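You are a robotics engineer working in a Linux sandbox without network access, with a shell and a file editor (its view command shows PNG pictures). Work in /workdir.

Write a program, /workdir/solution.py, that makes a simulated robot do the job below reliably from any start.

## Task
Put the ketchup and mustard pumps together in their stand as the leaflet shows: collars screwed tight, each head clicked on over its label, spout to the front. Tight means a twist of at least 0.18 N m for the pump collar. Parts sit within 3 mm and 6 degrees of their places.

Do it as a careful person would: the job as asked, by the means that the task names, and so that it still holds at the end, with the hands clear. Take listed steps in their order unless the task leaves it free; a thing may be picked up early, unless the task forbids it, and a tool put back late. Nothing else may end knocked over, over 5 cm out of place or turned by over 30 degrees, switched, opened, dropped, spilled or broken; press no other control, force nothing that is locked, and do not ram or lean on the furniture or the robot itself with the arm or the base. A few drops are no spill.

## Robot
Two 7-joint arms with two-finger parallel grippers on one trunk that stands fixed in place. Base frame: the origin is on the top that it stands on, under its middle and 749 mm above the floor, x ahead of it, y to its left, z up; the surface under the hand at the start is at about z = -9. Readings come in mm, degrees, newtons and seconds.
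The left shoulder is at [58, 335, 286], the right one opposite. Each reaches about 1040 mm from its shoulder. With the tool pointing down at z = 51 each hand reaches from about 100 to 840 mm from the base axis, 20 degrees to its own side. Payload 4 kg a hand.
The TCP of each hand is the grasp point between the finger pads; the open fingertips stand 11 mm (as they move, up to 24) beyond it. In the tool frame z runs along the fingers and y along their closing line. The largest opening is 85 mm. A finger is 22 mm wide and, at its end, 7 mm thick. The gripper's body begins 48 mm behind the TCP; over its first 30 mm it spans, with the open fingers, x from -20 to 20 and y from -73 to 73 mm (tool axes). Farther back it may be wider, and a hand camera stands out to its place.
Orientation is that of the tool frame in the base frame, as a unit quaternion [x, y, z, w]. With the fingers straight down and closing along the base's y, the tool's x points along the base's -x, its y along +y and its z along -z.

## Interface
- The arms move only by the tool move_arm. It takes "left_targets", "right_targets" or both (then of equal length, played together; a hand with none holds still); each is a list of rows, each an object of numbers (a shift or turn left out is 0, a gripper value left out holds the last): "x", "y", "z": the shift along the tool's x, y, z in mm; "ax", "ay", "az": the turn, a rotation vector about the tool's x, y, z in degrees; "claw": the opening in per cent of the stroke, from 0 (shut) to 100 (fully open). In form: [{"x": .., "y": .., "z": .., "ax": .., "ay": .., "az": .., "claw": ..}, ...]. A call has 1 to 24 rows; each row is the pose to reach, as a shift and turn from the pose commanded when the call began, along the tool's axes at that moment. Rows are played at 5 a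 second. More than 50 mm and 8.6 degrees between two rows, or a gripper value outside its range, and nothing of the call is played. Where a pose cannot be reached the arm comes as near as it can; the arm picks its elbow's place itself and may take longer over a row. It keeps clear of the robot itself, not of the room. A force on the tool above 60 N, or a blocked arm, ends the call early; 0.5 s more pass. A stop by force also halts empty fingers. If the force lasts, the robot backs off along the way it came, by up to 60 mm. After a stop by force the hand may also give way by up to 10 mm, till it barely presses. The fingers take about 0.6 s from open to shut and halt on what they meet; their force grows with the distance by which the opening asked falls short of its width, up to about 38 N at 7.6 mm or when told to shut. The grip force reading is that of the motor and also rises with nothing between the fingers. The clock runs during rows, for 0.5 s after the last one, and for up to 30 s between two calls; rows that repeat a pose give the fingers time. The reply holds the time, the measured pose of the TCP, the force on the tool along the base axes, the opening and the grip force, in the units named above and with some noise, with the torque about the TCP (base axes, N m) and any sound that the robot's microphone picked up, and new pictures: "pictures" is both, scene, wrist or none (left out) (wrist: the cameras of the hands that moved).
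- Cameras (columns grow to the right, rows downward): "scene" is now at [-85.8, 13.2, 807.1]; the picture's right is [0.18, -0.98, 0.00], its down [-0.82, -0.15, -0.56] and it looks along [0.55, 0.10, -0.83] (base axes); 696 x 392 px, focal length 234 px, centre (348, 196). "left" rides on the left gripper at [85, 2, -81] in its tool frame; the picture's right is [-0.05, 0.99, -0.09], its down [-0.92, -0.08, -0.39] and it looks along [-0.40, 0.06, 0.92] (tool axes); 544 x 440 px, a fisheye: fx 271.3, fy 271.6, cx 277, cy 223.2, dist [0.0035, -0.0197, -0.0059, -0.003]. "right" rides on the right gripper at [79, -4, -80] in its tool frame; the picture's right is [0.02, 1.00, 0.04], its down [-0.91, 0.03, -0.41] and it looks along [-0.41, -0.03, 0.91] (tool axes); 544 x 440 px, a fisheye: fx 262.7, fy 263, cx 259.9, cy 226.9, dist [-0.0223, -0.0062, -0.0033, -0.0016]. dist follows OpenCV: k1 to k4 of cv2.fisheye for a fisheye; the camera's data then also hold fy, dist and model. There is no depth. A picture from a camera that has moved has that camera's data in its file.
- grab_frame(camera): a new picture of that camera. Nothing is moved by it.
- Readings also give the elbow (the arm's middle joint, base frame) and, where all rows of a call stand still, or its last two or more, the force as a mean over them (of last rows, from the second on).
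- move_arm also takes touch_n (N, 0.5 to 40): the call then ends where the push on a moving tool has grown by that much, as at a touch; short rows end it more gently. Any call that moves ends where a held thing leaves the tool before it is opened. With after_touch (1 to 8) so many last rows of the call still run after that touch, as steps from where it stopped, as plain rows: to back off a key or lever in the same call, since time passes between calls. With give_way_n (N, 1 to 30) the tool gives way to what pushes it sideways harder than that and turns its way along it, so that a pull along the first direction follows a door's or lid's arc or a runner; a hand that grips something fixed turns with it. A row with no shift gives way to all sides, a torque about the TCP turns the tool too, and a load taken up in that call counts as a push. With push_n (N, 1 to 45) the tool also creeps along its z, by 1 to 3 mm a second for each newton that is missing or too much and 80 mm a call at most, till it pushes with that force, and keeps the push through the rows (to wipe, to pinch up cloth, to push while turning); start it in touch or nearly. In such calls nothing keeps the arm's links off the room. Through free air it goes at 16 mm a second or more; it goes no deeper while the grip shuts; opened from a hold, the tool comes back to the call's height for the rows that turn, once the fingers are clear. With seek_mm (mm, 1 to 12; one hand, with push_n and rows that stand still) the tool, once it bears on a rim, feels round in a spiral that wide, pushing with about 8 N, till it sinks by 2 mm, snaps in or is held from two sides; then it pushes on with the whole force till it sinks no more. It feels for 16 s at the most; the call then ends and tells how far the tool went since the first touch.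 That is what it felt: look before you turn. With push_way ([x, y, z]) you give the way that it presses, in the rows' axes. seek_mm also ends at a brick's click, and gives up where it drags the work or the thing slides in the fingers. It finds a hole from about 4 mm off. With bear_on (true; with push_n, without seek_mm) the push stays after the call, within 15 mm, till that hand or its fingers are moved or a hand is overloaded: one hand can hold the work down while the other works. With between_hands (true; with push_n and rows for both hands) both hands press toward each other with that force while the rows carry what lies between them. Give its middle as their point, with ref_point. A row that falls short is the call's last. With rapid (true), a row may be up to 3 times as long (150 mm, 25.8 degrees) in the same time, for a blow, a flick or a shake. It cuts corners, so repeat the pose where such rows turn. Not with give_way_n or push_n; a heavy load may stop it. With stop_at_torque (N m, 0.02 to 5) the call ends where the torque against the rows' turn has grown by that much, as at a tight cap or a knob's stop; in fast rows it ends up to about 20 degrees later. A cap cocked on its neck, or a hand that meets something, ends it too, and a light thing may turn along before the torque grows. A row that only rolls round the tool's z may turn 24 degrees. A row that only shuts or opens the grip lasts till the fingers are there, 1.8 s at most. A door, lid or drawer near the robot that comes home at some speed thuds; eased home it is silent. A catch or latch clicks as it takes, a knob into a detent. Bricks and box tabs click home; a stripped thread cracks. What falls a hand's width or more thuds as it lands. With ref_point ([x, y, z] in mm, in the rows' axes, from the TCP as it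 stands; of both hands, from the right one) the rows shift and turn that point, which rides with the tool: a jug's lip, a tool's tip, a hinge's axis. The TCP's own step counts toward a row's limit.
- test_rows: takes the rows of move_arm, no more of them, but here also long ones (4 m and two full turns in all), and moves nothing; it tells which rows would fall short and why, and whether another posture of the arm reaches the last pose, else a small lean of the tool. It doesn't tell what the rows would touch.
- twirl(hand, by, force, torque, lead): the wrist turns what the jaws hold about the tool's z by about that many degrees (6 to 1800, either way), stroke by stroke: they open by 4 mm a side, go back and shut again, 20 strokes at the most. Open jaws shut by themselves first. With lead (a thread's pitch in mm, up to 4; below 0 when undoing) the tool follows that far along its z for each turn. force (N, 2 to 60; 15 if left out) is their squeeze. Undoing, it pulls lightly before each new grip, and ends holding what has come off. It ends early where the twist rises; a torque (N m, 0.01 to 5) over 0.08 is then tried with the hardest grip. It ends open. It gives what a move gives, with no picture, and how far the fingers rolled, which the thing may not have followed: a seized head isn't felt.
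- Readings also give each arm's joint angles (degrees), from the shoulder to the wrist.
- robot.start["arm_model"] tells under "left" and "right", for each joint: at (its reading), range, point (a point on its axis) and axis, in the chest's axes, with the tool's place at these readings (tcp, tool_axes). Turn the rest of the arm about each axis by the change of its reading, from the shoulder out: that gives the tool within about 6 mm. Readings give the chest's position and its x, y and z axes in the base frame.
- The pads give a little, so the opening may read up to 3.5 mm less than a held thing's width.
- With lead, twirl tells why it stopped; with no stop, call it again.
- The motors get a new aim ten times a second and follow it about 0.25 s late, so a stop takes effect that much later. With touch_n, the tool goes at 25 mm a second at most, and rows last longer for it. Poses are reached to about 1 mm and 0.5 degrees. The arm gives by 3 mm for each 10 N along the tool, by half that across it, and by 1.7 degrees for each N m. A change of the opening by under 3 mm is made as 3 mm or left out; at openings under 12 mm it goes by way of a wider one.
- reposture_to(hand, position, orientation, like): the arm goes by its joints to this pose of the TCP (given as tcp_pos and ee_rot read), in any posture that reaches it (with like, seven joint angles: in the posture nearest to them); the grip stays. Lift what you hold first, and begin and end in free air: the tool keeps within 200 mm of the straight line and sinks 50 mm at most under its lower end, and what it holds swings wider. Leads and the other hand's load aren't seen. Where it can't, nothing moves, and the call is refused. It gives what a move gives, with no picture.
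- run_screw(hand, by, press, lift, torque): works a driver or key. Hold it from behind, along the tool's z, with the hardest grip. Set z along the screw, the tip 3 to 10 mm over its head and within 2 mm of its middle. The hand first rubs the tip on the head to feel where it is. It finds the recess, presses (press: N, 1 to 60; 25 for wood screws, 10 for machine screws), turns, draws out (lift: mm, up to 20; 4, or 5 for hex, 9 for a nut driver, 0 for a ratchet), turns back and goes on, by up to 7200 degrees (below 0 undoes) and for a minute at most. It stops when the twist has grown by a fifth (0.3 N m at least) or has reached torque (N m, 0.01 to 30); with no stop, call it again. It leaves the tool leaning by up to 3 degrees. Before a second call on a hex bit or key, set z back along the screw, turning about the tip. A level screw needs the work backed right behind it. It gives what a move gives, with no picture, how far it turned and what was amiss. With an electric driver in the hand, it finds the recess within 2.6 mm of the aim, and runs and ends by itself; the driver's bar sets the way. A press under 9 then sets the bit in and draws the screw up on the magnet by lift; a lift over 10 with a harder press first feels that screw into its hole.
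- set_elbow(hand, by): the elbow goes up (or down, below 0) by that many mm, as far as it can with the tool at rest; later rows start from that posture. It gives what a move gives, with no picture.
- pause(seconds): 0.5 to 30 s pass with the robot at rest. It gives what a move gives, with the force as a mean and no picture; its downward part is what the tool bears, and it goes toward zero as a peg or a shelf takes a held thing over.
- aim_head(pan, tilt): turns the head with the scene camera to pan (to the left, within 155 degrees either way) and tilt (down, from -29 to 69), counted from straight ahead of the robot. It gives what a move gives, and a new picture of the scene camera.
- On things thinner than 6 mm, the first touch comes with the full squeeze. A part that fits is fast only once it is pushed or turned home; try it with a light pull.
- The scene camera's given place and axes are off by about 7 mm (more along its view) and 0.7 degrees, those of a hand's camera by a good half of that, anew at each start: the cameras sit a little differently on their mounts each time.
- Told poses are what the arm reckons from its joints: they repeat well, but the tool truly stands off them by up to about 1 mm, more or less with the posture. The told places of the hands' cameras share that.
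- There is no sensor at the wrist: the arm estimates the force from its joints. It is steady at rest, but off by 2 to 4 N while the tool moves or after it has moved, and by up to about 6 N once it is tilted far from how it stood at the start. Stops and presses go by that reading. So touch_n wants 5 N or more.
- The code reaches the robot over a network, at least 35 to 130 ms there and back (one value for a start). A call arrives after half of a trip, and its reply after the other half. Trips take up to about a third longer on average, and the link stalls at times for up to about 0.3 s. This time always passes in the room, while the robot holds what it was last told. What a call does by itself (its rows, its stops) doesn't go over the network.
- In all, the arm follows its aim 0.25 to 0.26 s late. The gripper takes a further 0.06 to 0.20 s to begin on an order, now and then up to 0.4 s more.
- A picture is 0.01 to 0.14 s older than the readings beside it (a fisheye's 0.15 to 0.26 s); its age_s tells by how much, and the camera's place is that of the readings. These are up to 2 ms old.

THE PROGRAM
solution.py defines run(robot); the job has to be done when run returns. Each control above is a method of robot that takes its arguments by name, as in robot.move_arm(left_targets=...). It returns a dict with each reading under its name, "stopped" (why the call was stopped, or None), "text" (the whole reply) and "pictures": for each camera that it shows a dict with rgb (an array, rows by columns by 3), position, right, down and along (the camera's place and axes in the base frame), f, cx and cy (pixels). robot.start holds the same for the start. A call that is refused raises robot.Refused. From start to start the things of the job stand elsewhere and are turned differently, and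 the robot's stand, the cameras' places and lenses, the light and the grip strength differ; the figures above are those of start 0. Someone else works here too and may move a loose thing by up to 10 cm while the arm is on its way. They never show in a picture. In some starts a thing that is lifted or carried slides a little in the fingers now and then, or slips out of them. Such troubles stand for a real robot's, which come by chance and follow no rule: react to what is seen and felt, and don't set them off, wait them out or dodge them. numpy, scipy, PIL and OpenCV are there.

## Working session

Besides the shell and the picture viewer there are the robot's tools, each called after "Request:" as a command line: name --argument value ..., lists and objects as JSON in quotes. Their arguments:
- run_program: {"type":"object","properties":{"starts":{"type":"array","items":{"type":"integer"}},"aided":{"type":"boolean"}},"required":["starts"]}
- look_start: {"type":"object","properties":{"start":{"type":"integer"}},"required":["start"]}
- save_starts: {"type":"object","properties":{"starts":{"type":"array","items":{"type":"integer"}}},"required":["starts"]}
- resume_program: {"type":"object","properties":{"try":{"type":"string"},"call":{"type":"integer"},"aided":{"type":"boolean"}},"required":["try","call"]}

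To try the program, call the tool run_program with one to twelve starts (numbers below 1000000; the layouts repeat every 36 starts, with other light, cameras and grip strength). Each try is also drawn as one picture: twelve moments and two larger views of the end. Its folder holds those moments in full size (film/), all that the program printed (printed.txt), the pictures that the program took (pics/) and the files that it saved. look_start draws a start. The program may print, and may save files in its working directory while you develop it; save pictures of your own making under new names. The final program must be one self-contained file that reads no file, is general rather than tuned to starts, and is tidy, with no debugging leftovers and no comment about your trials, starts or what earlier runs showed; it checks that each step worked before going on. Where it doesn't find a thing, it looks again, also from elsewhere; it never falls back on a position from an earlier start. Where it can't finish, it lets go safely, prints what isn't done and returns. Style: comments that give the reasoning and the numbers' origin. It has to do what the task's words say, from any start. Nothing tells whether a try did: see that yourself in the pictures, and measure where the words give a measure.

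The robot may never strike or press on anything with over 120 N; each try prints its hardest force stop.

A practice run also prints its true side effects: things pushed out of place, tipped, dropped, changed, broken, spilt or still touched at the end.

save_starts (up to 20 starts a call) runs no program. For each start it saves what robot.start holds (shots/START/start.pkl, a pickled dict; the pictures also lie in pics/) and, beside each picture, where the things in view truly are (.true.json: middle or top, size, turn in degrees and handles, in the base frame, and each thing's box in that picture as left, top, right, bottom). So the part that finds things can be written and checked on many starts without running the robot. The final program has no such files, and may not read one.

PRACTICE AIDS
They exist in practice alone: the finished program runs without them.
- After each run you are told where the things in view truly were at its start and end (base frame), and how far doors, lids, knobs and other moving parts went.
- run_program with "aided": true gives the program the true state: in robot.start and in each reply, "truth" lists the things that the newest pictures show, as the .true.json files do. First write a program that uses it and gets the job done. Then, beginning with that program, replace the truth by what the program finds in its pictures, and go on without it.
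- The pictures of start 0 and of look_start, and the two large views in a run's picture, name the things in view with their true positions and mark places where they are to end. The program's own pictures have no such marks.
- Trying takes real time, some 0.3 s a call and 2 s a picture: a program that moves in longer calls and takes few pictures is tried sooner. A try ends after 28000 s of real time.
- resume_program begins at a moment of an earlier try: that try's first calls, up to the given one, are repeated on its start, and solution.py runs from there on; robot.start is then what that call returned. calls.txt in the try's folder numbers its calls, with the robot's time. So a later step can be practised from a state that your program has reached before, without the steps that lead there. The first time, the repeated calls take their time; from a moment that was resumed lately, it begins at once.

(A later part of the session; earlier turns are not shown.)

```bash
cd /workdir && cat src/20_shapes.py src/25_things.py src/30_fit.py src/35_find.py
```

```text
# ---------------------------------------------------------------- shapes

EDGE_STEP = 3.0     # mm between the points that stand for an edge: about three pixels


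class Outline:
    """A rectangle with round corners, in plan; given one size only, a circle."""

    def __init__(self, length, width=None, corner=0.3, at=(0, 0)):
        self.radius = length / 2 if width is None else corner
        self.half = np.array([length, width or length]) / 2
        self.at = np.array(at, float)
        angles = np.radians(np.arange(2.5, 360, 5))
        outward = np.stack([np.cos(angles), np.sin(angles)], -1)
        self.corners = self.at + np.sign(outward) * (self.half - self.radius) + self.radius * outward
        loop = np.vstack([self.corners, self.corners[:1]])
        self.points, self.tangents = spread_along(loop, min(EDGE_STEP, length / 6))

    def distance(self, points):
        """Distance in plan, below 0 inside."""
        beyond = abs(points[..., :2] - self.at) - self.half + self.radius
        x, y = beyond[..., 0], beyond[..., 1]
        return np.hypot(np.maximum(x, 0), np.maximum(y, 0)) + np.minimum(np.maximum(x, y), 0) - self.radius


def spread_along(line, step):
    """Evenly spread points on a line of straight pieces, and the line's direction at each."""
    run = np.r_[0, np.cumsum(norm(np.diff(line, axis=0)))]
    count = max(round(run[-1] / step), 1)
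    places = (np.arange(count) + 0.5) * run[-1] / count
    behind, ahead = (np.stack([np.interp(places + d, run, axis) for axis in np.transpose(line)], -1) for d in (-.2, .2))
    return (behind + ahead) / 2, unit(ahead - behind)


def lifted(plan, z):
    return np.concatenate([plan, np.broadcast_to(z, plan.shape[:-1])[..., None]], -1)


class Prism:
    """An outline drawn up from one height to another, with holes in its top."""

    def __init__(self, outline, bottom, top, *holes):
        self.outline, self.bottom, self.top, self.holes = outline, bottom, top, holes
        self.rims = np.vstack([lifted(outline.points, z) for z in (bottom, top)])

    def distance(self, points):
        plan = np.max([self.outline.distance(points)] + [-hole.distance(points) for hole in self.holes], 0)
        rise = np.maximum(points[..., 2] - self.top, self.bottom - points[..., 2])
        return np.hypot(np.maximum(plan, 0), np.maximum(rise, 0)) + np.minimum(np.maximum(plan, rise), 0)

    def edges(self, eye):
        """The rims and the two flanks seen from eye, each as points, directions, and the way into the material."""
        found = []
        for outline, sense in [(self.outline, 1)] + [(hole, -1) for hole in self.holes]:
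            tangents = lifted(outline.tangents, 0)
            found.append((lifted(outline.points, self.top), tangents, sense * np.cross(UP, tangents)))
        found.append((lifted(self.outline.points, self.bottom), found[0][1], UP))
        if self.outline.distance(eye) > 0:
            middle, sight = self.outline.at - eye[:2], self.outline.corners - eye[:2]
            aside = np.arctan2(sight @ [-middle[1], middle[0]], sight @ middle)
            for foot in self.outline.corners[[aside.argmin(), aside.argmax()]]:
                points, tangents = spread_along([[*foot, self.bottom], [*foot, self.top]], EDGE_STEP)
                found.append((points, tangents, lifted(unit(self.outline.at - foot), 0)))
        return found

    def hides(self, eye, points):
        """Which points lie behind the prism: a sight is tried at its two levels and where it is nearest."""
        sight = eye - points + 1e-9
        levels = (np.array([[self.bottom + 0.3], [self.top - 0.3]]) - points[:, 2]) / sight[:, 2]
        enter, leave = np.clip(np.sort(levels, 0), 0, 1)
        nearest = ((self.outline.at - points[:, :2]) * sight[:, :2]).sum(1) / (sight[:, :2] ** 2).sum(1)
        shares = np.stack([enter, leave, np.clip(nearest, enter, leave), np.minimum(enter + 0.02, leave)])
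        passed = points + shares[..., None] * sight
        hidden = (leave > enter) & (self.outline.distance(passed).min(0) < -0.3)
        for hole in self.holes:
            hidden &= hole.distance(passed[:2]).max(0) > 0
        return hidden


class Wire:
    """A round rod bent along a line; what shows of it are its two flanks."""

    def __init__(self, line, thickness):
        self.points, self.tangents = spread_along(line, EDGE_STEP)
        self.radius = thickness / 2

    def edges(self, eye):
        aside = unit(np.cross(self.tangents, eye - self.points))
        return [(self.points + sense * self.radius * aside, self.tangents, -sense * aside) for sense in (1, -1)]
# ---------------------------------------------------------------- the things of the job

class Kind:
    """A sort of thing. Its frame has the origin under its axis and x along its length, to the front.

    distinct: the share of its edges that pictures usually show; mirroring steel shows fewest.
    cuts: the heights at which its cross-section is looked for.
    symmetry: the turn after which it looks the same, 0 for a round thing.
    bulk: prisms that take up room but are not drawn.
    """

    def __init__(self, name, prisms, tone=None, distinct=1, cuts=(), symmetry=0, wires=(), bulk=()):
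        self.name, self.prisms, self.tone, self.distinct = name, prisms, tone, distinct
        self.cuts, self.symmetry = cuts, symmetry
        self.drawn, self.solids = [*prisms, *wires], [*prisms, *bulk]
        self.height = max(prism.top for prism in prisms)
        self.skin = np.vstack([solid.rims for solid in self.solids])
        self.radius = norm(self.skin[:, :2]).max()


def tube(width, bottom, top, *bore):
    return Prism(Outline(width), bottom, top, *map(Outline, bore))


def pump_head(name, tone):
    return Kind(name, [tube(23.5, 0, 12), tube(35, 12, 25.5), tube(31, 25.5, 27.5)], tone, 0.45, [20], 360,
                wires=[Wire([(18, 0, 19), (76, 0, 19), (88, 0, 6)], 10)],
                bulk=[Prism(Outline(78, 10, 4, at=(54, 0)), 3, 23)])


# Sizes as the hand cameras measure them. One factor for all of them is measured at the stand and the jars.
BAYS = [Outline(120, 59.2, 2, at=(0, side * 49.2)) for side in (1, -1)]
STAND = Kind("stand", [Prism(Outline(141.5, 195), 0, 57), Prism(Outline(137, 190.5), 57, 59, *BAYS)],
             STEEL, 0.6, [58], 180)
JAR = Kind("jar", [Prism(Outline(118, 57, 5), 2.4, 98, Outline(112, 51, 2))], WHITE, 0.6, [97], 180)
LID = Kind("lid", [Prism(Outline(119.8, 58.8), 6.2, 9.2), tube(36.2, 9.8, 25.7, 27.8)], DARK, 0.55, [8, 25], 180,
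           bulk=[Prism(Outline(110, 49), 0, 6)])
BARREL = Kind("barrel", [tube(25.5, 1, 108), tube(33, 108, 120, 21.8)], STEEL, 0.4, [119])
SPRING = Kind("spring", [tube(17.3, 0.5, 58.5)], COILS, 0.4, [25, 40, 55])
COIL_PITCH = 7.5
PLUNGER = Kind("plunger", [tube(19.8, 1, 11.8), tube(12, 11.8, 85), tube(9.3, 85, 95.7)], WHITE, 0.5, [35, 55, 75, 94])
COLLAR = Kind("collar", [tube(45, 1, 25.8, 12.5)], DARK, 0.55, [25])
MUSTARD_HEAD, KETCHUP_HEAD = HEADS = pump_head("mustard head", YELLOW), pump_head("ketchup head", RED)
TRAY = Kind("tray", [Prism(Outline(274, 215, 10), 1, 8, Outline(265, 206, 6))], TEAL, 0.5, [7], 180)
TRAY_FLOOR = 4
SOCKETS = {part: Kind("tray socket", [tube(bore + 6, 0, height, bore)], TEAL, 0.55, [height - 0.5])
           for part, bore, height in ((BARREL, 28, 24.5), (PLUNGER, 22.5, 14), (SPRING, 20.5, 14))}

# How many there are of each part, the most striking first: what is found no longer misleads the search for the rest.
PARTS = {JAR: 2, LID: 2, COLLAR: 2, BARREL: 2, MUSTARD_HEAD: 1, KETCHUP_HEAD: 1, PLUNGER: 2, SPRING: 2}


def lying(height, pitch=0.0, roll=0.0):
    return Pose(height * UP, about_y(pitch) @ about_x(roll))


# The ways in which a part can rest on a level top, upright first. An upright head is taken halfway
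# between two cases: it nods by 1 degree, and by 4 where a tray's peg lifts it 6 mm.
RESTS = {JAR: [Pose(), lying(28.5, roll=90), lying(59, -90)],
         LID: [Pose()],
         BARREL: [Pose(), lying(12.7, -88)],
         SPRING: [Pose(), lying(9, -90)],
         PLUNGER: [Pose(), lying(10.6, -93)],
         COLLAR: [Pose(), lying(22.5, -90)],
         **dict.fromkeys(HEADS, [lying(4, 2.5), lying(15, 6, 77), lying(15, 6, -77), lying(28.3, 3, 180)])}

# The leaflet's steps. Heights are those over the table, measured on a built pump.
Step = collections.namedtuple("Step", [
    "kinds",
    "base",     # what the part is centred on
    "home",     # where its foot ends; for a collar, before it is screwed down
    "slack",    # how far over that it may first bear: a jar on its bay's walls, a head on its catch
    "entry",    # where its foot can first meet what is built already
    "ledge",    # what the fingertips have to stay above
    "width",    # how thick the part is where it is gripped
    "depth",    # how far below its top the fingertips go
])
STEPS = [Step([JAR], STAND, 6, 9, 59, 59, 57, 28),
         Step([LID], JAR, 98, 3, 104, 107, 36, 13.5),
         Step([BARREL], LID, 15, 4, 123.5, 123.5, 33, 13),
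         Step([SPRING], BARREL, 20, 4, 135, 135, 18, 14),
         Step([PLUNGER], BARREL, 79, 6, 135, 135, 12, 30),
         Step([COLLAR], PLUNGER, 119, 3, 175, 107, 45, 17),
         Step(HEADS, PLUNGER, 165, 7.5, 175, 139, 35, 18)]
STEP_OF = {kind: step for step in STEPS for kind in step.kinds}


class Thing:
    """One thing of a kind, where it is and how large."""

    def __init__(self, kind, pose, scale):
        self.kind, self.pose, self.scale = kind, pose, scale

    def at(self, pose):
        return Thing(self.kind, pose, self.scale)

    def outer(self, points):
        return self.pose.outer(self.scale * np.asarray(points))

    def inner(self, points):
        return self.pose.inner(points) / self.scale

    @property
    def middle(self):
        return self.outer(UP * self.kind.height / 2)

    @property
    def skin(self):
        return self.outer(self.kind.skin)

    @property
    def fallen(self):
        return self.pose.tilt > 45

    @property
    def ribbed(self):
        """A fallen spring shows no rims, and its flanks are ragged: it is known by its stripes."""
        return self.kind is SPRING and self.fallen

    @property
    def turning(self):
        """Whether it is free to be turned about x, y and z: what stands level stays so."""
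        if self.pose.tilt > 3:
            return np.array([not self.fallen or self.kind.symmetry > 0, 1, 1], float)
        return np.array([0, 0, self.kind.symmetry > 0], float)

    @property
    def extent(self):
        return self.scale * np.hypot(self.kind.radius, self.kind.height / 2)

    def distance(self, points):
        local = self.inner(points)
        return self.scale * np.min([solid.distance(local) for solid in self.kind.solids], 0)

    def hides(self, eye, points, prisms):
        return np.any([prism.hides(self.inner(eye), self.inner(points)) for prism in prisms], 0)

    def edges(self, eye, others):
        """Points on the edges that show from eye, their directions and the way into the material."""
        found = [np.stack(np.broadcast_arrays(*edge)) for shape in self.kind.drawn for edge in shape.edges(self.inner(eye))]
        points, tangents, inward = np.concatenate(found, 1)
        points, sight = self.outer(points), unit(self.middle - eye)
        shown = ~self.hides(eye, points, self.kind.prisms)
        for other in others:
            if norm(np.cross(other.middle - eye, sight)) < self.extent + other.extent:
                shown &= ~other.hides(eye, points, other.kind.solids)
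        self.group = np.concatenate([[k] * e.shape[1] for k, e in enumerate(found)])[shown]  # DEBUG
        return points[shown], tangents[shown] @ self.pose.rot.T, inward[shown] @ self.pose.rot.T


def move_together(things, pose):
    """Puts the first of the things at a pose, and takes the others along."""
    move = pose @ things[0].pose.inverse()
    for thing in things:
        thing.pose = move @ thing.pose
# ---------------------------------------------------------------- laying a shape onto pictures

class EdgeSearch:
    """What the pictures show across a thing's edges.

    For each edge point: peaks says how much like an edge of this thing the picture is at each of
    the steps (pixels outward), and slopes by how many pixels the point moves outward when the
    thing shifts (3), turns (3) and grows (1, per cent) in the given frame.
    """

    def __init__(self, things, views, others, frame, reach):
        self.steps = np.arange(-reach, reach + 0.1, 0.5)
        found = [self._search(thing, view, [other for other in (*things, *others) if other is not thing], frame)
                 for thing in things for view in views]
        self.slopes, self.weights, self.usual, self.peaks, self.places = map(np.concatenate, zip(*found))

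    def _search(self, thing, view, others, frame):
        points, tangents, inward = thing.edges(view.camera.pos, others)
        shown = view.shows(view.pixels(points), 2)
        points, tangents, inward = points[shown], tangents[shown], inward[shown]
        self.group = np.r_[getattr(self, "group", []), thing.group[shown]]  # DEBUG
        if not len(points):
            return np.zeros((0, 7)), *np.zeros((2, 0)), *np.zeros((2, 0, len(self.steps)))
        pixels = view.pixels(points)
        lens = (view.pixels(points[:, None] + 0.1 * np.eye(3)) - pixels[:, None]) / 0.1
        along = np.einsum("ni,nij->nj", tangents, lens)
        across = unit(along)[:, ::-1] * [1, -1]
        across *= np.where(np.einsum("ni,nij,nj->n", inward, lens, across) > 0, -1, 1)[:, None]
        pull, lever = np.einsum("nij,nj->ni", lens, across) @ frame.rot, frame.inner(points)
        slopes = np.c_[pull, np.radians(np.cross(lever, pull)), (pull * (lever - frame.inner(thing.pose.pos))).sum(1) / 100]
        # An edge seen end on, or from far, gives fewer independent pixels than it has points.
        weights = np.minimum(norm(along) * EDGE_STEP / 3, 1.5)

        line = pixels[:, None] + self.steps[:, None] * across[:, None]
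        before, middle, after = (view.colours(line + side * unit(along)[:, None]) for side in (-1, 0, 1))
        if thing.ribbed:
            before = middle = after = view.ribs(line, thing.pose.rot[:, 2] @ lens[:, None] * COIL_PITCH)
        colours = ndimage.gaussian_filter1d((before + middle + after) / 3, 1.0, axis=1)
        rise = norm(np.gradient(colours, 0.5, axis=1))
        lengthwise = ndimage.gaussian_filter1d(norm(after - before) / 2, 1.0, axis=1)
        # Contrast counts against the brightness there, so that black on dark teal has its say.
        contrast = np.maximum(rise - lengthwise, 0) / (colours.max(-1) + 0.3)
        inside = 0.4 + 0.6 * np.roll(thing.kind.tone(colours), 3, axis=1)
        if thing.ribbed:    # stripes within, and none without
            within, without = (np.roll(colours.max(-1), steps, axis=1) for steps in (3, -4))
            inside = ramp(within / (without + 0.03), 1, 2.5)
        lower, upper = np.roll(rise, 1, axis=1), np.roll(rise, -1, axis=1)
        is_peak = (rise > lower) & (rise >= upper) & view.shows(line, 2) & (abs(self.steps) < self.steps[-1] - 1)
        peaks = is_peak * contrast / (contrast + 0.04) * inside
        places = self.steps + 0.25 * is_peak * (upper - lower) / np.maximum(2 * rise - lower - upper, 1e-9)
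        return slopes, weights, np.full(len(points), thing.kind.distinct), peaks, places

    def likeness(self, play):
        """peaks, each widened by play pixels."""
        offsets = np.arange(-int(2 * play), int(2 * play) + 1) / 2
        return ndimage.grey_dilation(self.peaks, structure=-(offsets[None] / play) ** 2, mode="constant")

    def best_change(self, spread):
        """The change that most edges speak for: random tries within the spread, drawn ever closer round the best."""
        dice = np.random.default_rng(0)
        tries = dice.normal(size=(1200, 7)) * np.linspace(0, 1.6, 1200)[:, None] ** 0.5
        for play, scatter in ((4, 0.3), (3, 0.15), (2, 0.07), (1.5, 0)):
            columns = np.clip(np.rint(2 * (self.slopes @ (tries * spread).T - self.steps[0])), 0, len(self.steps) - 1)
            votes = self.weights @ np.take_along_axis(self.likeness(play), columns.astype(int), 1)
            best = tries[np.argsort((tries[:, spread > 0] ** 2).sum(1) / 2 - votes)[:20]]
            tries = np.repeat(best, 20, 0) + scatter * dice.normal(size=(400, 7))
        return best[0] * spread

    def nearest_peaks(self, change):
        misses = self.places - (self.slopes @ change)[:, None]
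        worth = self.peaks * np.exp(-(misses / 1.3) ** 2)
        chosen = np.arange(len(worth)), worth.argmax(1)
        return misses[chosen], worth[chosen]

    def refine(self, change, spread, so_far):
        """Least squares on the nearest peaks. A point counts as good to a pixel only, as neighbours err alike."""
        slopes, held = self.slopes * spread, np.where(spread > 0, spread, 1)
        for _ in range(4):
            misses, worth = self.nearest_peaks(change)
            weighted = slopes.T * self.weights * worth
            change = change + spread * np.linalg.solve(weighted @ slopes + np.eye(7),
                                                       weighted @ misses - (so_far + change) / held)
        return change

    def support(self, change):
        """The share of the expected edges that the pictures show, against the usual share."""
        return self.weights @ (self.nearest_peaks(change)[1] / self.usual) / (self.weights.sum() + 5)


def fit(thing, views, others, shift, angle=(0, 0, 0), size=0, frame=None, riders=()):
    """The thing moved to where its edges lie best on the pictures, and its support there (about 1 if it is real).

    shift, angle and size (per cent) say how far it may be off, as one standard deviation, in the
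    given frame or else about its own middle. Riders move with the thing, and their edges count too.
    """
    frame = frame or Pose(thing.middle, about_z(heading(thing.pose.rot[:, 1]) - 90))
    spread, so_far = np.array([*shift, *angle, size], float), np.zeros(7)
    for reach in (24, 5, 5):
        search = EdgeSearch([thing, *riders], views, others, frame, reach)
        change = search.refine(search.best_change(spread) if reach > 5 else np.zeros(7), spread, so_far)
        move = frame @ Pose(change[:3], turn(change[3:6])) @ frame.inverse()
        thing = Thing(thing.kind, move @ thing.pose, thing.scale * (1 + change[6] / 100))
        riders = [rider.at(move @ rider.pose) for rider in riders]
        frame, so_far = frame.shifted(frame.rot @ change[:3]), so_far + change
    return thing, search.support(change)
# ---------------------------------------------------------------- finding things

def edge_field(picture):
    """Edge strength (0 to 1) times the cosine and the sine of twice the edge's angle, so that stray edges cancel."""
    rows, columns = (cv2.Sobel(picture, -1, *order, scale=1 / 8).reshape(*picture.shape[:2], -1) for order in ((0, 1), (1, 0)))
    rr, cc, rc = (np.einsum("ijk,ijk->ij", a, b) for a, b in ((rows, rows), (columns, columns), (rows, columns)))
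    return np.stack([rr - cc, 2 * rc]) / (rr + cc + 0.035 ** 2)


def unexplained(view, things):
    """The pixels of a view that show the room but none of the given things."""
    mask = (view.free_distance > 4).astype(np.uint8)
    for thing in things:
        for solid in thing.kind.solids:
            pixels = view.pixels(thing.outer(solid.rims))
            cv2.fillConvexPoly(mask, cv2.convexHull(np.rint(pixels).astype(np.int32)), 0)
    return cv2.erode(mask, np.ones((5, 5), np.uint8))


def merged_level(views, masks, grid, z, tone):
    """All views laid onto the level z. Only what truly is at that height agrees in tone and edges."""
    total, weight = np.zeros((3,) + grid.shape[:2], np.float32), np.full(grid.shape[:2], 0.15, np.float32)
    for view, mask in zip(views, masks):
        near = [np.flatnonzero(abs(line - middle) < 440) for line, middle in zip((grid[:, 0, 0], grid[0, :, 1]), view.camera.pos)]
        if min(map(len, near)) > 3:
            window = np.s_[near[0][0]:near[0][-1], near[1][0]:near[1][-1]]
            points = lifted(grid[window], z)
            pixels = view.pixels(points).astype(np.float32)
            colours = view.colours(pixels)
            steepness = unit(view.camera.pos - points)[..., 2] ** 3     # steep views are sharper and less hidden
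            share = cv2.remap(mask, pixels, None, cv2.INTER_NEAREST) * steepness.astype(np.float32)
            total[(..., *window)] += share * np.concatenate([tone(colours)[None], edge_field(colours)])
            weight[window] += share
    return total / weight


def section_kernels(thing, z, step):
    """What merged_level should show round a thing that stands at the origin: its tone within, not without, and its edges."""
    count = int((norm(thing.skin[:, :2]).max() + 8) / step)
    line = (np.arange(-count, count + 1, 0.5) - 0.25) * step
    inside = thing.distance(lifted(np.stack(np.meshgrid(line, line, indexing="ij"), -1), z)) < 0
    inside = cv2.resize(inside.astype(np.float32), None, fx=0.5, fy=0.5, interpolation=cv2.INTER_AREA)
    filled = ndimage.binary_fill_holes(inside > 0)
    band = ndimage.binary_dilation(filled, iterations=4) & ~ndimage.binary_dilation(filled)
    blob, edges = inside / inside.sum() - band / band.sum(), edge_field(0.05 * inside)
    if thing.ribbed:
        edges = np.multiply.outer(about_z(2 * heading(thing.pose.rot[:, 2]))[:2, 0], blob)
    return np.concatenate([blob[None], edges / np.hypot(*edges).sum()]).astype(np.float32)


def likely_places(sample, views, known, low, high, count):
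    """Copies of the sample, which stands at the origin, at the places and turns that the views speak for most."""
    kind, step = sample.kind, 2.0 if sample.kind.radius < 50 else 3.0
    grid = np.stack(np.meshgrid(*(np.arange(a, b, step) for a, b in zip(low, high)), indexing="ij"), -1)
    masks = [unexplained(view, known) for view in views]
    heights = [sample.outer(UP * cut)[2] for cut in kind.cuts]
    if sample.fallen:   # a round thing shows its outline at its middle, a box at its top
        heights = [sample.skin[:, 2].max() - 1 if kind is JAR else sample.middle[2]]
    levels = [merged_level(views, masks, grid, z, kind.tone) for z in heights]
    turned = [sample.at(Pose(rot=about_z(yaw)) @ sample.pose)
              for yaw in range(0, 360 if sample.fallen else kind.symmetry or 1, 6)]
    best, which = np.zeros(grid.shape[:2], np.float32), np.zeros(grid.shape[:2], int)
    for number, thing in enumerate(turned):
        tone, *edges = np.mean([[cv2.filter2D(field, -1, kernel) for field, kernel in zip(level, section_kernels(thing, z, step))]
                                for level, z in zip(levels, heights)], 0)
        score = np.maximum(tone + 0.15, 0) * (sum(edges) + 0.03)
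        which[score > best] = number
        best = np.maximum(best, score)
    found = []
    likely_places.map = best.copy()  # DEBUG
    while len(found) < count and best.max() > 0:
        cell = np.unravel_index(best.argmax(), best.shape)
        thing = turned[which[cell]]
        found.append(thing.at(thing.pose.shifted(lifted(grid[cell], 0))))
        found[-1].score = best[cell]  # DEBUG
        best[norm(grid - grid[cell]) < 8 + kind.radius / 2] = 0
    return found
```

```bash
cd /workdir && cat src/40_scene.py src/50_arm.py
```

```text
# ---------------------------------------------------------------- what is known about the table

# Grades of support. A real thing has 0.7 to 1.2, a look-alike under 0.55, an empty place about 0.15.
CLEARLY_THERE, CREDIBLE, STILL_THERE, GONE = 0.85, 0.62, 0.5, 0.3
CLEARLY_BETTER = 0.12
SEATED = 4.5    # mm; the cameras judge heights to 2, and a part that hangs on a rim stands 6 too high or more


class Scene:
    """The stand, the loose parts, the parts that are built in, and what else is in the way."""

    def __init__(self):
        self.stand = None
        self.pumps = {}     # for each kind of head: the parts built in over its label so far
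        self.bays = {}      # for each kind of head: its bay's outline in the stand
        self.loose, self.trays, self.sockets, self.leaflet = [], [], [], []

    @property
    def floor(self):
        return self.stand.pose.pos[2]

    @property
    def built(self):
        return [part for parts in self.pumps.values() for part in parts]

    def things(self, *but):
        everything = [self.stand, *self.built, *self.loose, *self.trays, *self.sockets, *self.leaflet]
        return [thing for thing in everything if thing and thing not in but]

    def solid_things(self, *but):
        """The things in which no other part can stand."""
        return self.things(*self.trays, *self.sockets, *but)

    def missing(self, kind):
        return PARTS[kind] - sum(thing.kind is kind for thing in self.things())

    def seat(self, kind, bay):
        """Where a part belongs, if all were true to the drawing."""
        return Pose(self.stand.outer(lifted(self.bays[bay].at, STEP_OF[kind].home)), self.stand.pose.rot)

    def next_kinds(self):
        """For the bays that the leaflet's present step isn't done for: the kind of part that they need."""
        done = min(map(len, self.pumps.values()))
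        return {bay: bay if step.kinds is HEADS else step.kinds[0]
                for bay, pump in self.pumps.items() if len(pump) == done for step in STEPS[done:done + 1]}

    def views_of(self, thing, views):
        """The six nearest views in which most of the thing is in the picture and hidden by nothing but what it sits in."""
        others = [other for other in self.things(thing) if other.distance(thing.skin).min() > 3]

        def is_clear(view):
            shown = view.shows(view.pixels(thing.edges(view.camera.pos, others)[0]))
            return shown.sum() > 0.6 * len(thing.edges(view.camera.pos, [])[0])

        near = [view for view in views if norm(view.camera.pos - thing.middle) < 600]
        return list(itertools.islice(filter(is_clear, sorted(near, key=lambda v: norm(v.camera.pos - thing.middle))), 6))

    def credible(self, guesses, views, rivals, rise=2.0, size=0, askew=0):
        """Those guesses that hold up in two views or more and stand in no rival, fitted, the best first."""
        known, fits, found = self.things(), [], []
        for guess in guesses:
            showing = self.views_of(guess, views)
            if len(showing) >= 2:
                level = fit(guess, showing, known, (2, 2, rise), 3 * guess.turning, size)
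                fits.append(level)
                if askew and level[1] < CLEARLY_THERE:  # it may rest on a rim or another part
                    tilted = fit(guess.at(guess.pose.shifted(4 * UP)), showing, known, (3, 3, 4), (askew, askew, 4))[0]
                    tilted, support = fit(tilted, showing, known, (1, 1, 2), (askew / 2, askew / 2, 1))
                    fits.append((tilted, support - CLEARLY_BETTER))
        note("credible", guesses and guesses[0].kind.name, [(t.middle.round(), round(t.pose.tilt), round(s, 2)) for t, s in fits if s > .5])  # DEBUG
        for thing, support in sorted(fits, key=lambda pair: pair[0].fallen * CLEARLY_BETTER / 2 - pair[1]):
            if support > CREDIBLE and all(other.distance(thing.skin).min() > -2 and norm(other.middle - thing.middle) > 15
                                          for other in rivals + found):
                found.append(thing)
        return found

    def search(self, sample, views, count, but=()):
        eyes = np.array([view.camera.pos[:2] for view in views])
        sample = sample.at(sample.pose.shifted(sample.middle * (-1, -1, 0)))
        return likely_places(sample, views, self.solid_things(*but), eyes.min(0) - 250, eyes.max(0) + 250, count)

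    def find_stand(self, views):
        """The stand gives the table's height (to begin with, that of the robot's own foot) and the things' size."""
        for stand in self.credible(self.search(Thing(STAND, Pose(-5 * UP), 1), views, 4), views, [], rise=4, size=3):
            stand = fit(stand, self.views_of(stand, views), [], (1, 1, 2), (0, 0, 1), 1)[0]
            if self.read_labels(stand, views):
                return True
        return False

    def read_labels(self, stand, views):
        """Takes the stand over, with x to its front, if one long face clearly has a yellow and a red label."""
        label = np.stack(np.meshgrid(71, np.linspace(-36, 36, 13), np.linspace(16, 44, 6)), -1)[:, 0]
        readings = []
        for half_turn, bays in itertools.product((0, 180), (BAYS, BAYS[::-1])):
            turned = stand.at(stand.pose @ Pose(rot=about_z(half_turn)))
            facing = [view for view in views if turned.inner(view.camera.pos)[0] > 130]
            matches = []
            for head, bay in zip(HEADS, bays):
                pixels = [view.pixels(turned.outer(label + lifted(bay.at, 0))) for view in facing]
                matches.append(max([0] + [(head.tone(view.colours(spots)) * view.shows(spots)).mean()
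                                          for view, spots in zip(facing, pixels)]))
            readings.append((np.prod(matches), turned, dict(zip(HEADS, bays))))
        second, best = sorted(readings, key=lambda reading: reading[0])[-2:]
        note("labels", [round(r[0], 3) for r in readings], stand.scale)  # DEBUG
        if best[0] > 2 * second[0] + 0.03:
            _, self.stand, self.bays = best
            self.pumps = {head: [] for head in HEADS}
        return self.stand is not None

    def find_leaflet(self, points):
        """The leaflet is the one large sloping face with print on it. It is kept as a flight of steps that holds it."""
        points = points[(points[:, 2] > self.floor + 25) & (points[:, 2] < self.floor + 280)]
        dice, face = np.random.default_rng(0), points[:0]
        for a, b, c in points[dice.integers(len(points), size=(300, 3))] if len(points) else []:
            normal = unit(np.cross(b - a, c - a))
            on_it = points[(abs((points - a) @ normal) < 3) & (norm(points - (a + b + c) / 3) < 260)]
            if 0.25 < abs(normal[2]) < 0.7 and len(on_it) > len(face):
                face = on_it
        if len(face) < 30:
            return
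        normal = np.linalg.svd(face - face.mean(0), full_matrices=False)[2][2]
        normal *= np.sign(normal[2])
        slope = norm(normal[:2]) / normal[2]
        frame = Pose(face.mean(0), about_z(heading(normal))).at_height(self.floor)
        left, right = np.percentile(frame.inner(face)[:, 1], [99, 1])
        foot = frame @ Pose([(face[:, 2].mean() - self.floor) / slope, (left + right) / 2, 0])
        # It is up to 420 wide, 195 deep and 270 tall, with 25 blank at each side; what wasn't seen may lie at either end.
        width = 420 + max(370 - (left - right), 0)
        steps = [Prism(Outline(200 - z / slope, width, at=(-95 - z / slope / 2, 0)), z, z + 30) for z in range(0, 270, 30)]
        self.leaflet = [Thing(Kind("leaflet", steps), foot, 1)]

    def resting(self, kind, rest, place):
        """A part that rests in one of its ways at a place, which is a level pose."""
        return Thing(kind, place @ Pose(self.stand.scale * rest.pos, rest.rot), self.stand.scale)

    def find_parts(self, views):
        """Looks for every part that isn't accounted for: first for all that stand level, then for any others."""
        place = Pose((self.floor + TRAY_FLOOR / 2) * UP)
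        for askew, kind in itertools.product((0, 10), PARTS):
            if self.missing(kind):
                # A head looks much the same whichever way it lies, so all its ways are tried at once.
                rests = RESTS[kind] if askew or kind in HEADS else RESTS[kind][:1]
                guesses = [guess for rest in rests
                           for guess in self.search(self.resting(kind, rest, place), views, 10 if kind.radius < 15 else 5)]
                found = self.credible(guesses, views, self.solid_things(), 2 if len(rests) == 1 else 4, askew=askew)
                self.loose += found[:self.missing(kind)]

    def find_trays(self, views):
        """Rims and sockets are in the fingers' way. A socket with a part in it is hard to spot, so each part is tried."""
        tray = self.resting(TRAY, Pose(), Pose(self.floor * UP))
        self.trays += self.credible(self.search(tray, views, 3), views, self.trays, rise=1)
        for guest, kind in SOCKETS.items():
            sample = self.resting(kind, Pose(TRAY_FLOOR * UP), tray.pose)
            filled = [sample.at(sample.pose.shifted(part.pose.pos * (1, 1, 0))) for part in self.loose if part.kind is guest]
            self.sockets += self.credible(self.search(sample, views, 8) + filled, views, self.sockets, rise=1)

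    def free_places(self):
        """Up to eight level places with much room round them. Between the things there is surely table."""
        corners = np.vstack([thing.skin[:, :2] for thing in self.things()]).astype(np.float32)
        hull, lines = cv2.convexHull(corners), map(np.arange, corners.min(0), corners.max(0), (15, 15))
        grid = lifted(np.array([xy for xy in itertools.product(*lines) if cv2.pointPolygonTest(hull, xy, True) > 30]), self.floor)
        room = np.min([thing.distance(grid + 8 * UP) for thing in self.things()], 0)
        places = []
        while len(places) < 8 and room.max() > 25:
            spot = grid[room.argmax()]
            on_tray = any(TRAY.prisms[0].outline.distance(tray.inner(spot)) < 0 for tray in self.trays)
            places.append(spot + TRAY_FLOOR * on_tray * UP)
            room[norm(grid - spot) < 90] = 0
        return places

    def track(self, things, views, shift, angle, in_hand, free=True):
        """Moves things, as one body, to where the views show them. Tells whether they are still near where they were.

        Things that aren't free, but held in place by others, are moved only on the strength of a clear view.
        """
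        first, *riders = things
        others, angle = self.things(*things) + in_hand, angle * first.turning
        fitted, support = fit(first, views, others, shift, angle, riders=riders)
        if free and support < CLEARLY_THERE:    # a long thing that was moved lengthwise still fits in part
            farther = fit(first, views, others, np.multiply(shift, (4, 4, 1)), angle * (1, 1, 3), riders=riders)
            if farther[1] > max(support + CLEARLY_BETTER, CREDIBLE):
                fitted, support = farther
        compare(f"x{len(things)} {support:.2f} moved {fitted.middle - first.middle}", fitted)  # DEBUG
        if support < (STILL_THERE if free else CLEARLY_THERE):
            return False
        move_together(things, fitted.pose)
        return True

    def support(self, thing, views):
        """How well a thing still shows where it was; 1 if the views can't tell."""
        clear = self.views_of(thing, views)
        if len(clear) < min(len(views), 2):
            return 1
        return fit(thing, clear, self.things(thing), (1, 1, 0.5), (0, 0, 0.5))[1]

    def find_stand_again(self, views):
        """For a stand that was pushed aside with all in it; that won't have turned its front to the back."""
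        load, fits = [self.stand, *self.built], []
        for guess in self.search(self.stand.at(Pose(self.floor * UP)), views, 5, but=load):
            yaw = self.stand.pose.yaw + wrap(guess.pose.yaw - self.stand.pose.yaw, 180)
            stand, *riders = copies = [thing.at(thing.pose) for thing in load]
            move_together(copies, Pose(guess.pose.pos, about_z(yaw)))
            near = sorted(views, key=lambda view: norm(view.camera.pos - stand.middle))[:4]
            fits.append(fit(stand, near, self.things(*load), (3, 3, 0), (0, 0, 3), riders=riders))
        stand, support = max(fits, key=lambda pair: pair[1], default=(None, 0))
        if support > CREDIBLE:
            move_together(load, stand.pose)

    def take_stock(self, views):
        """Forgets what these views no longer show in its place, and looks for all that is missing."""
        for bay, pump in self.pumps.items():    # measuring begins anew from the drawing, lest errors add up
            for part in pump:
                part.pose = Pose(self.seat(part.kind, bay).pos, part.pose.rot).at_height(part.pose.pos[2])
        clear = self.views_of(self.stand, views)
        if clear and not self.track([self.stand, *self.built], clear, (3, 3, 0), 2, []):
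            self.find_stand_again(views)
        for things, least in ((self.loose, CREDIBLE), (self.trays, STILL_THERE), (self.sockets, GONE)):
            # A table's edge can pass for a fallen part, so a doubtful one has to win the search again.
            things[:] = [thing for thing in things if self.support(thing, views) > (CLEARLY_THERE if thing.fallen else least)]
        for bay, kind in self.next_kinds().items():     # what left the hand over its seat may well be in it
            if self.missing(kind) and kind is not SPRING:
                seated = Thing(kind, self.seat(kind, bay), self.stand.scale)
                self.pumps[bay] += [part for part in self.credible([seated], views, [])
                                    if norm(part.pose.pos - seated.pose.pos) < SEATED + 5 * (kind in HEADS)]
        self.find_parts(views)
        self.find_trays(views)
# ---------------------------------------------------------------- arms

SPAN = (256, 729)   # shoulder to wrist: the elbow's stops allow 243 to 735
JOINT_LIMITS = np.array([170, 120, 170, 145, 165, 112, 165])    # the told ranges, less a reserve
SAFE_HEIGHT = 315   # TCP height at which an empty hand clears all on the table; the leaflet is tallest, 270
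REST_AZIMUTH = 42   # outward, where a resting arm leaves the table to the other one


class Arm:
    """One arm with its hand and camera: its latest readings and its ways of moving."""

    def __init__(self, robot, side):
        self.robot, self.side = robot, side
        self.sign = 1 if side == "left" else -1
        model = robot.start["arm_model"][side]
        joints = np.array(model["point"])
        self.shoulder = joints[1] + robot.start["chest position"]
        self.upper, self.fore = norm(joints[3] - joints[1]), norm(joints[5] - joints[3])
        self.hand = norm(model["tcp"] - joints[5])
        self.camera_error, self.white = Pose(), None
        self.heard = ""     # the sounds during this arm's moves, until someone clears them
        self._read(robot.start)

    def _read(self, reply):
        side = self.side
        self.tool = Pose(reply[side + "_tcp_pos"], Rotation.from_quat(reply[side + "_ee_rot"]).as_matrix())
        self.opening = reply[side + "_width"]
        self.joints = np.array(reply[side + "_joint angles"])
        self.heard += str(reply.get("heard") or "")
        return reply

    # Reckoning

    def wrist(self, pose):
        """The wrist's middle, seen from the shoulder."""
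        return pose.pos - self.hand * pose.rot[:, 2] - self.shoulder

    def posture(self, pose):
        """The joint angles for a pose within the span, with the elbow straight above the line to the wrist."""
        wrist, a, b = self.wrist(pose), self.upper, self.fore
        span = np.clip(norm(wrist), a - b + 1, a + b - 1)
        elbow = 180 - np.degrees(np.arccos((a * a + b * b - span * span) / (2 * a * b)))
        lift = np.degrees(np.arccos(unit(wrist)[2]) - np.arccos((a * a + span * span - b * b) / (2 * a * span)))
        rest = (about_z(heading(wrist)) @ about_y(lift + elbow)).T @ pose.rot
        twist, roll = heading(rest[:, 2]), heading([rest[2, 0], -rest[2, 1]])
        bend = np.degrees(np.arccos(np.clip(rest[2, 2], -1, 1)))
        return np.array([-self.sign * heading(wrist), lift, 0, elbow, self.sign * twist, bend, self.sign * roll])

    def links(self, pose):
        """Points along the middle of the arm, from behind the hand to near the shoulder."""
        wrist = self.wrist(pose)
        elbow = about_z(heading(wrist)) @ about_y(self.posture(pose)[1]) @ UP * self.upper
        return self.shoulder + spread_along([wrist + 130 * pose.rot[:, 2], wrist, elbow, elbow / 3], 30)[0]

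    def reaches(self, path):
        """Whether all poses of a path are in reach, with no joint at its stop or flipping over between two."""
        if not all(SPAN[0] <= norm(self.wrist(pose)) <= SPAN[1] for pose in path):
            return False
        postures = np.array([self.posture(pose) for pose in path])
        return (abs(postures) < JOINT_LIMITS).all() and (abs(np.diff(postures, axis=0)) < 60).all()

    def eased(self, pose):
        """The pose, tipped about the TCP just enough (30 degrees at most) to bring it into reach. For free air."""
        for _ in range(30):
            wrist = self.wrist(pose)
            excess = norm(wrist) - np.clip(norm(wrist), *SPAN) or max(self.posture(pose)[5] + 1 - JOINT_LIMITS[5], 0)
            if not excess:
                break
            pose = Pose(pose.pos, turn(np.sign(excess) * unit(np.cross(wrist, UP))) @ pose.rot)
        return pose

    def polar(self, azimuth, radius, z, rot):
        """A pose counted round the shoulder; rot is for an azimuth of 0."""
        return Pose(self.shoulder * [1, 1, 0], about_z(azimuth)) @ Pose([radius, 0, z], rot)

    def arc(self, start, end):
        """A path that swings round the shoulder, so that it neither folds the arm up nor winds the wrist past its stop."""
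        ends = []
        for pose in (start, end):
            out = (pose.pos - self.shoulder)[:2]
            ends.append([heading(out), norm(out), pose.pos[2], wrap(pose.yaw - heading(out)),
                         *turn_vector(hand_down(pose.yaw).T @ pose.rot)])
        count = 2 + int(max(norm(end.pos - start.pos) / 35, abs(ends[1][3] - ends[0][3]) / 15))
        return [self.eased(self.polar(azimuth, radius, z, hand_down(roll) @ turn(tip)))
                for azimuth, radius, z, roll, *tip in np.linspace(*ends, count)]

    # Moving

    def _rows(self, poses, opening=None):
        """The rows count from the measured pose, not the commanded one, which takes out any sag."""
        rows = []
        for pose in poses:
            step = self.tool.inverse() @ pose
            row = dict(zip(("x", "y", "z", "ax", "ay", "az"), np.r_[step.pos, turn_vector(step.rot)].round(3).tolist()))
            rows.append(row if opening is None else {**row, "claw": float(np.clip(100 * opening / STROKE, 0, 100))})
        return {self.side + "_targets": rows}

    def play(self, poses, opening=None, **options):
        return self._read(self.robot.move_arm(**self._rows(poses, opening), **options))

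    def follow(self, path, step=42, opening=None):
        """Go along a path through free air, at most step mm a row, starting and stopping softly."""
        path = [self.tool, *path]
        run = np.cumsum([0] + [max(norm(b.pos - a.pos) / step, a.angle_to(b) / 7.8, 1e-6) for a, b in zip(path, path[1:])])
        calls = int(np.ceil(run[-1] / 22))
        count = int(np.ceil(run[-1] / calls)) + 2
        speed = np.minimum(np.minimum(np.arange(1, count + 1), np.arange(count, 0, -1)), 3)
        for call in range(calls):
            marks = np.interp((call + np.cumsum(speed) / speed.sum()) * run[-1] / calls, run, np.arange(len(path))) - 1e-9
            poses = [path[int(mark)].toward(path[int(mark) + 1], mark % 1) for mark in marks]
            if "fall short" in self.robot.test_rows(**self._rows(poses))["text"]:
                raise Trouble(f"the {self.side} arm can't go that way")
            reply = self.play(poses, opening)
            if reply["stopped"] or norm(self.tool.pos - poses[-1].pos) > 15:
                raise Trouble(f"the {self.side} arm did not get through: {reply['stopped'] or 'it fell short'}")

    def plumb(self, goal, step=30):
        """Go up or down to a pose, on the upright line through it."""
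        heights = np.linspace(self.tool.pos[2], goal.pos[2], 2 + int(abs(goal.pos[2] - self.tool.pos[2]) / 20))
        self.follow([self.eased(goal.at_height(z)) for z in heights], step)

    def feel(self, goal, step, force=8):
        """Go straight to a pose, step mm a row, unless something is touched first. Tells whether it was."""
        start = self.tool
        count = int(max(norm(goal.pos - start.pos) / step, start.angle_to(goal) / 4)) + 1
        for shares in np.array_split(np.arange(1, count + 1) / count, (count + 23) // 24):
            if self.play([start.toward(goal, share) for share in shares], touch_n=force)["stopped"]:
                return True
        return False

    def press(self, forces):
        """From touch, presses straight down, harder each time, till something snaps or slides. Gives the height reached.

        Under load the arm gives outward, by 3 mm at 45 N, so each push aims anew at where it began.
        """
        start, drifts = self.tool, []

        def push(force, aside=(0, 0, 0)):
            drifts.append(self.tool.pos - start.pos)
            self.play([start.shifted(aside).at_height(self.tool.pos[2])] * 8, push_n=force, push_way=(-UP @ self.tool.rot).tolist())

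        for force in forces:
            push(force)
            if "snap" in self.heard:
                push(force)     # the snap may have come in the last moment
                break
            if start.pos[2] - self.tool.pos[2] > 8:     # a catch takes within 6 mm
                break
        lowest = self.tool.pos[2]
        # A push stays after its call and would throw the next rows off. As it eases, the arm springs back inward.
        push(4, sum(drifts) + self.tool.pos - start.pos)
        return lowest

    def twirl(self, **options):
        return self._read(self.robot.twirl(hand=self.side, **options))

    def set_opening(self, opening):
        self.play([self.tool] * 2, opening)

    @property
    def twisted(self):
        """Rows near the arm's own foot turn its first and third joint against each other, and the elbow sinks aside."""
        return abs(self.joints[2]) > 45

    def rise(self):
        """Up to where an empty hand clears everything. From an awkward posture the arm goes on by its joints."""
        awkward = self.twisted or self.tool.lean > 35
        height = SAFE_HEIGHT + 50 * awkward     # on such a way the hand may sink by 50 mm
        if self.tool.pos[2] < height - 5:
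            self.plumb(self.tool.at_height(height), 40)
        if awkward:
            out = (self.tool.pos - self.shoulder)[:2]
            goal = self.eased(self.polar(heading(out), min(norm(out), 600), self.tool.pos[2], hand_down(0)))
            try:
                self._read(self.robot.reposture_to(hand=self.side, like=self.posture(goal).tolist(), position=goal.pos.tolist(),
                                                   orientation=Rotation.from_matrix(goal.rot).as_quat().tolist()))
            except self.robot.Refused:
                self.follow(self.arc(self.tool, goal))

    def rest(self):
        goal = self.polar(self.sign * REST_AZIMUTH, 420, 330, hand_down(0))
        if norm(self.tool.pos - goal.pos) > 20 or self.tool.angle_to(goal) > 20:
            self.rise()
            self.follow(self.arc(self.tool, goal))

    def look(self):
        """A picture at rest: the row that stands still outlasts the picture's age."""
        picture = self.play([self.tool], pictures="wrist")["pictures"][self.side]
        return self.corrected(View(self.side, picture, self.tool, self.opening))

    def corrected(self, view):
        view.camera, view.white = view.told @ self.camera_error, self.white
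        return view
```

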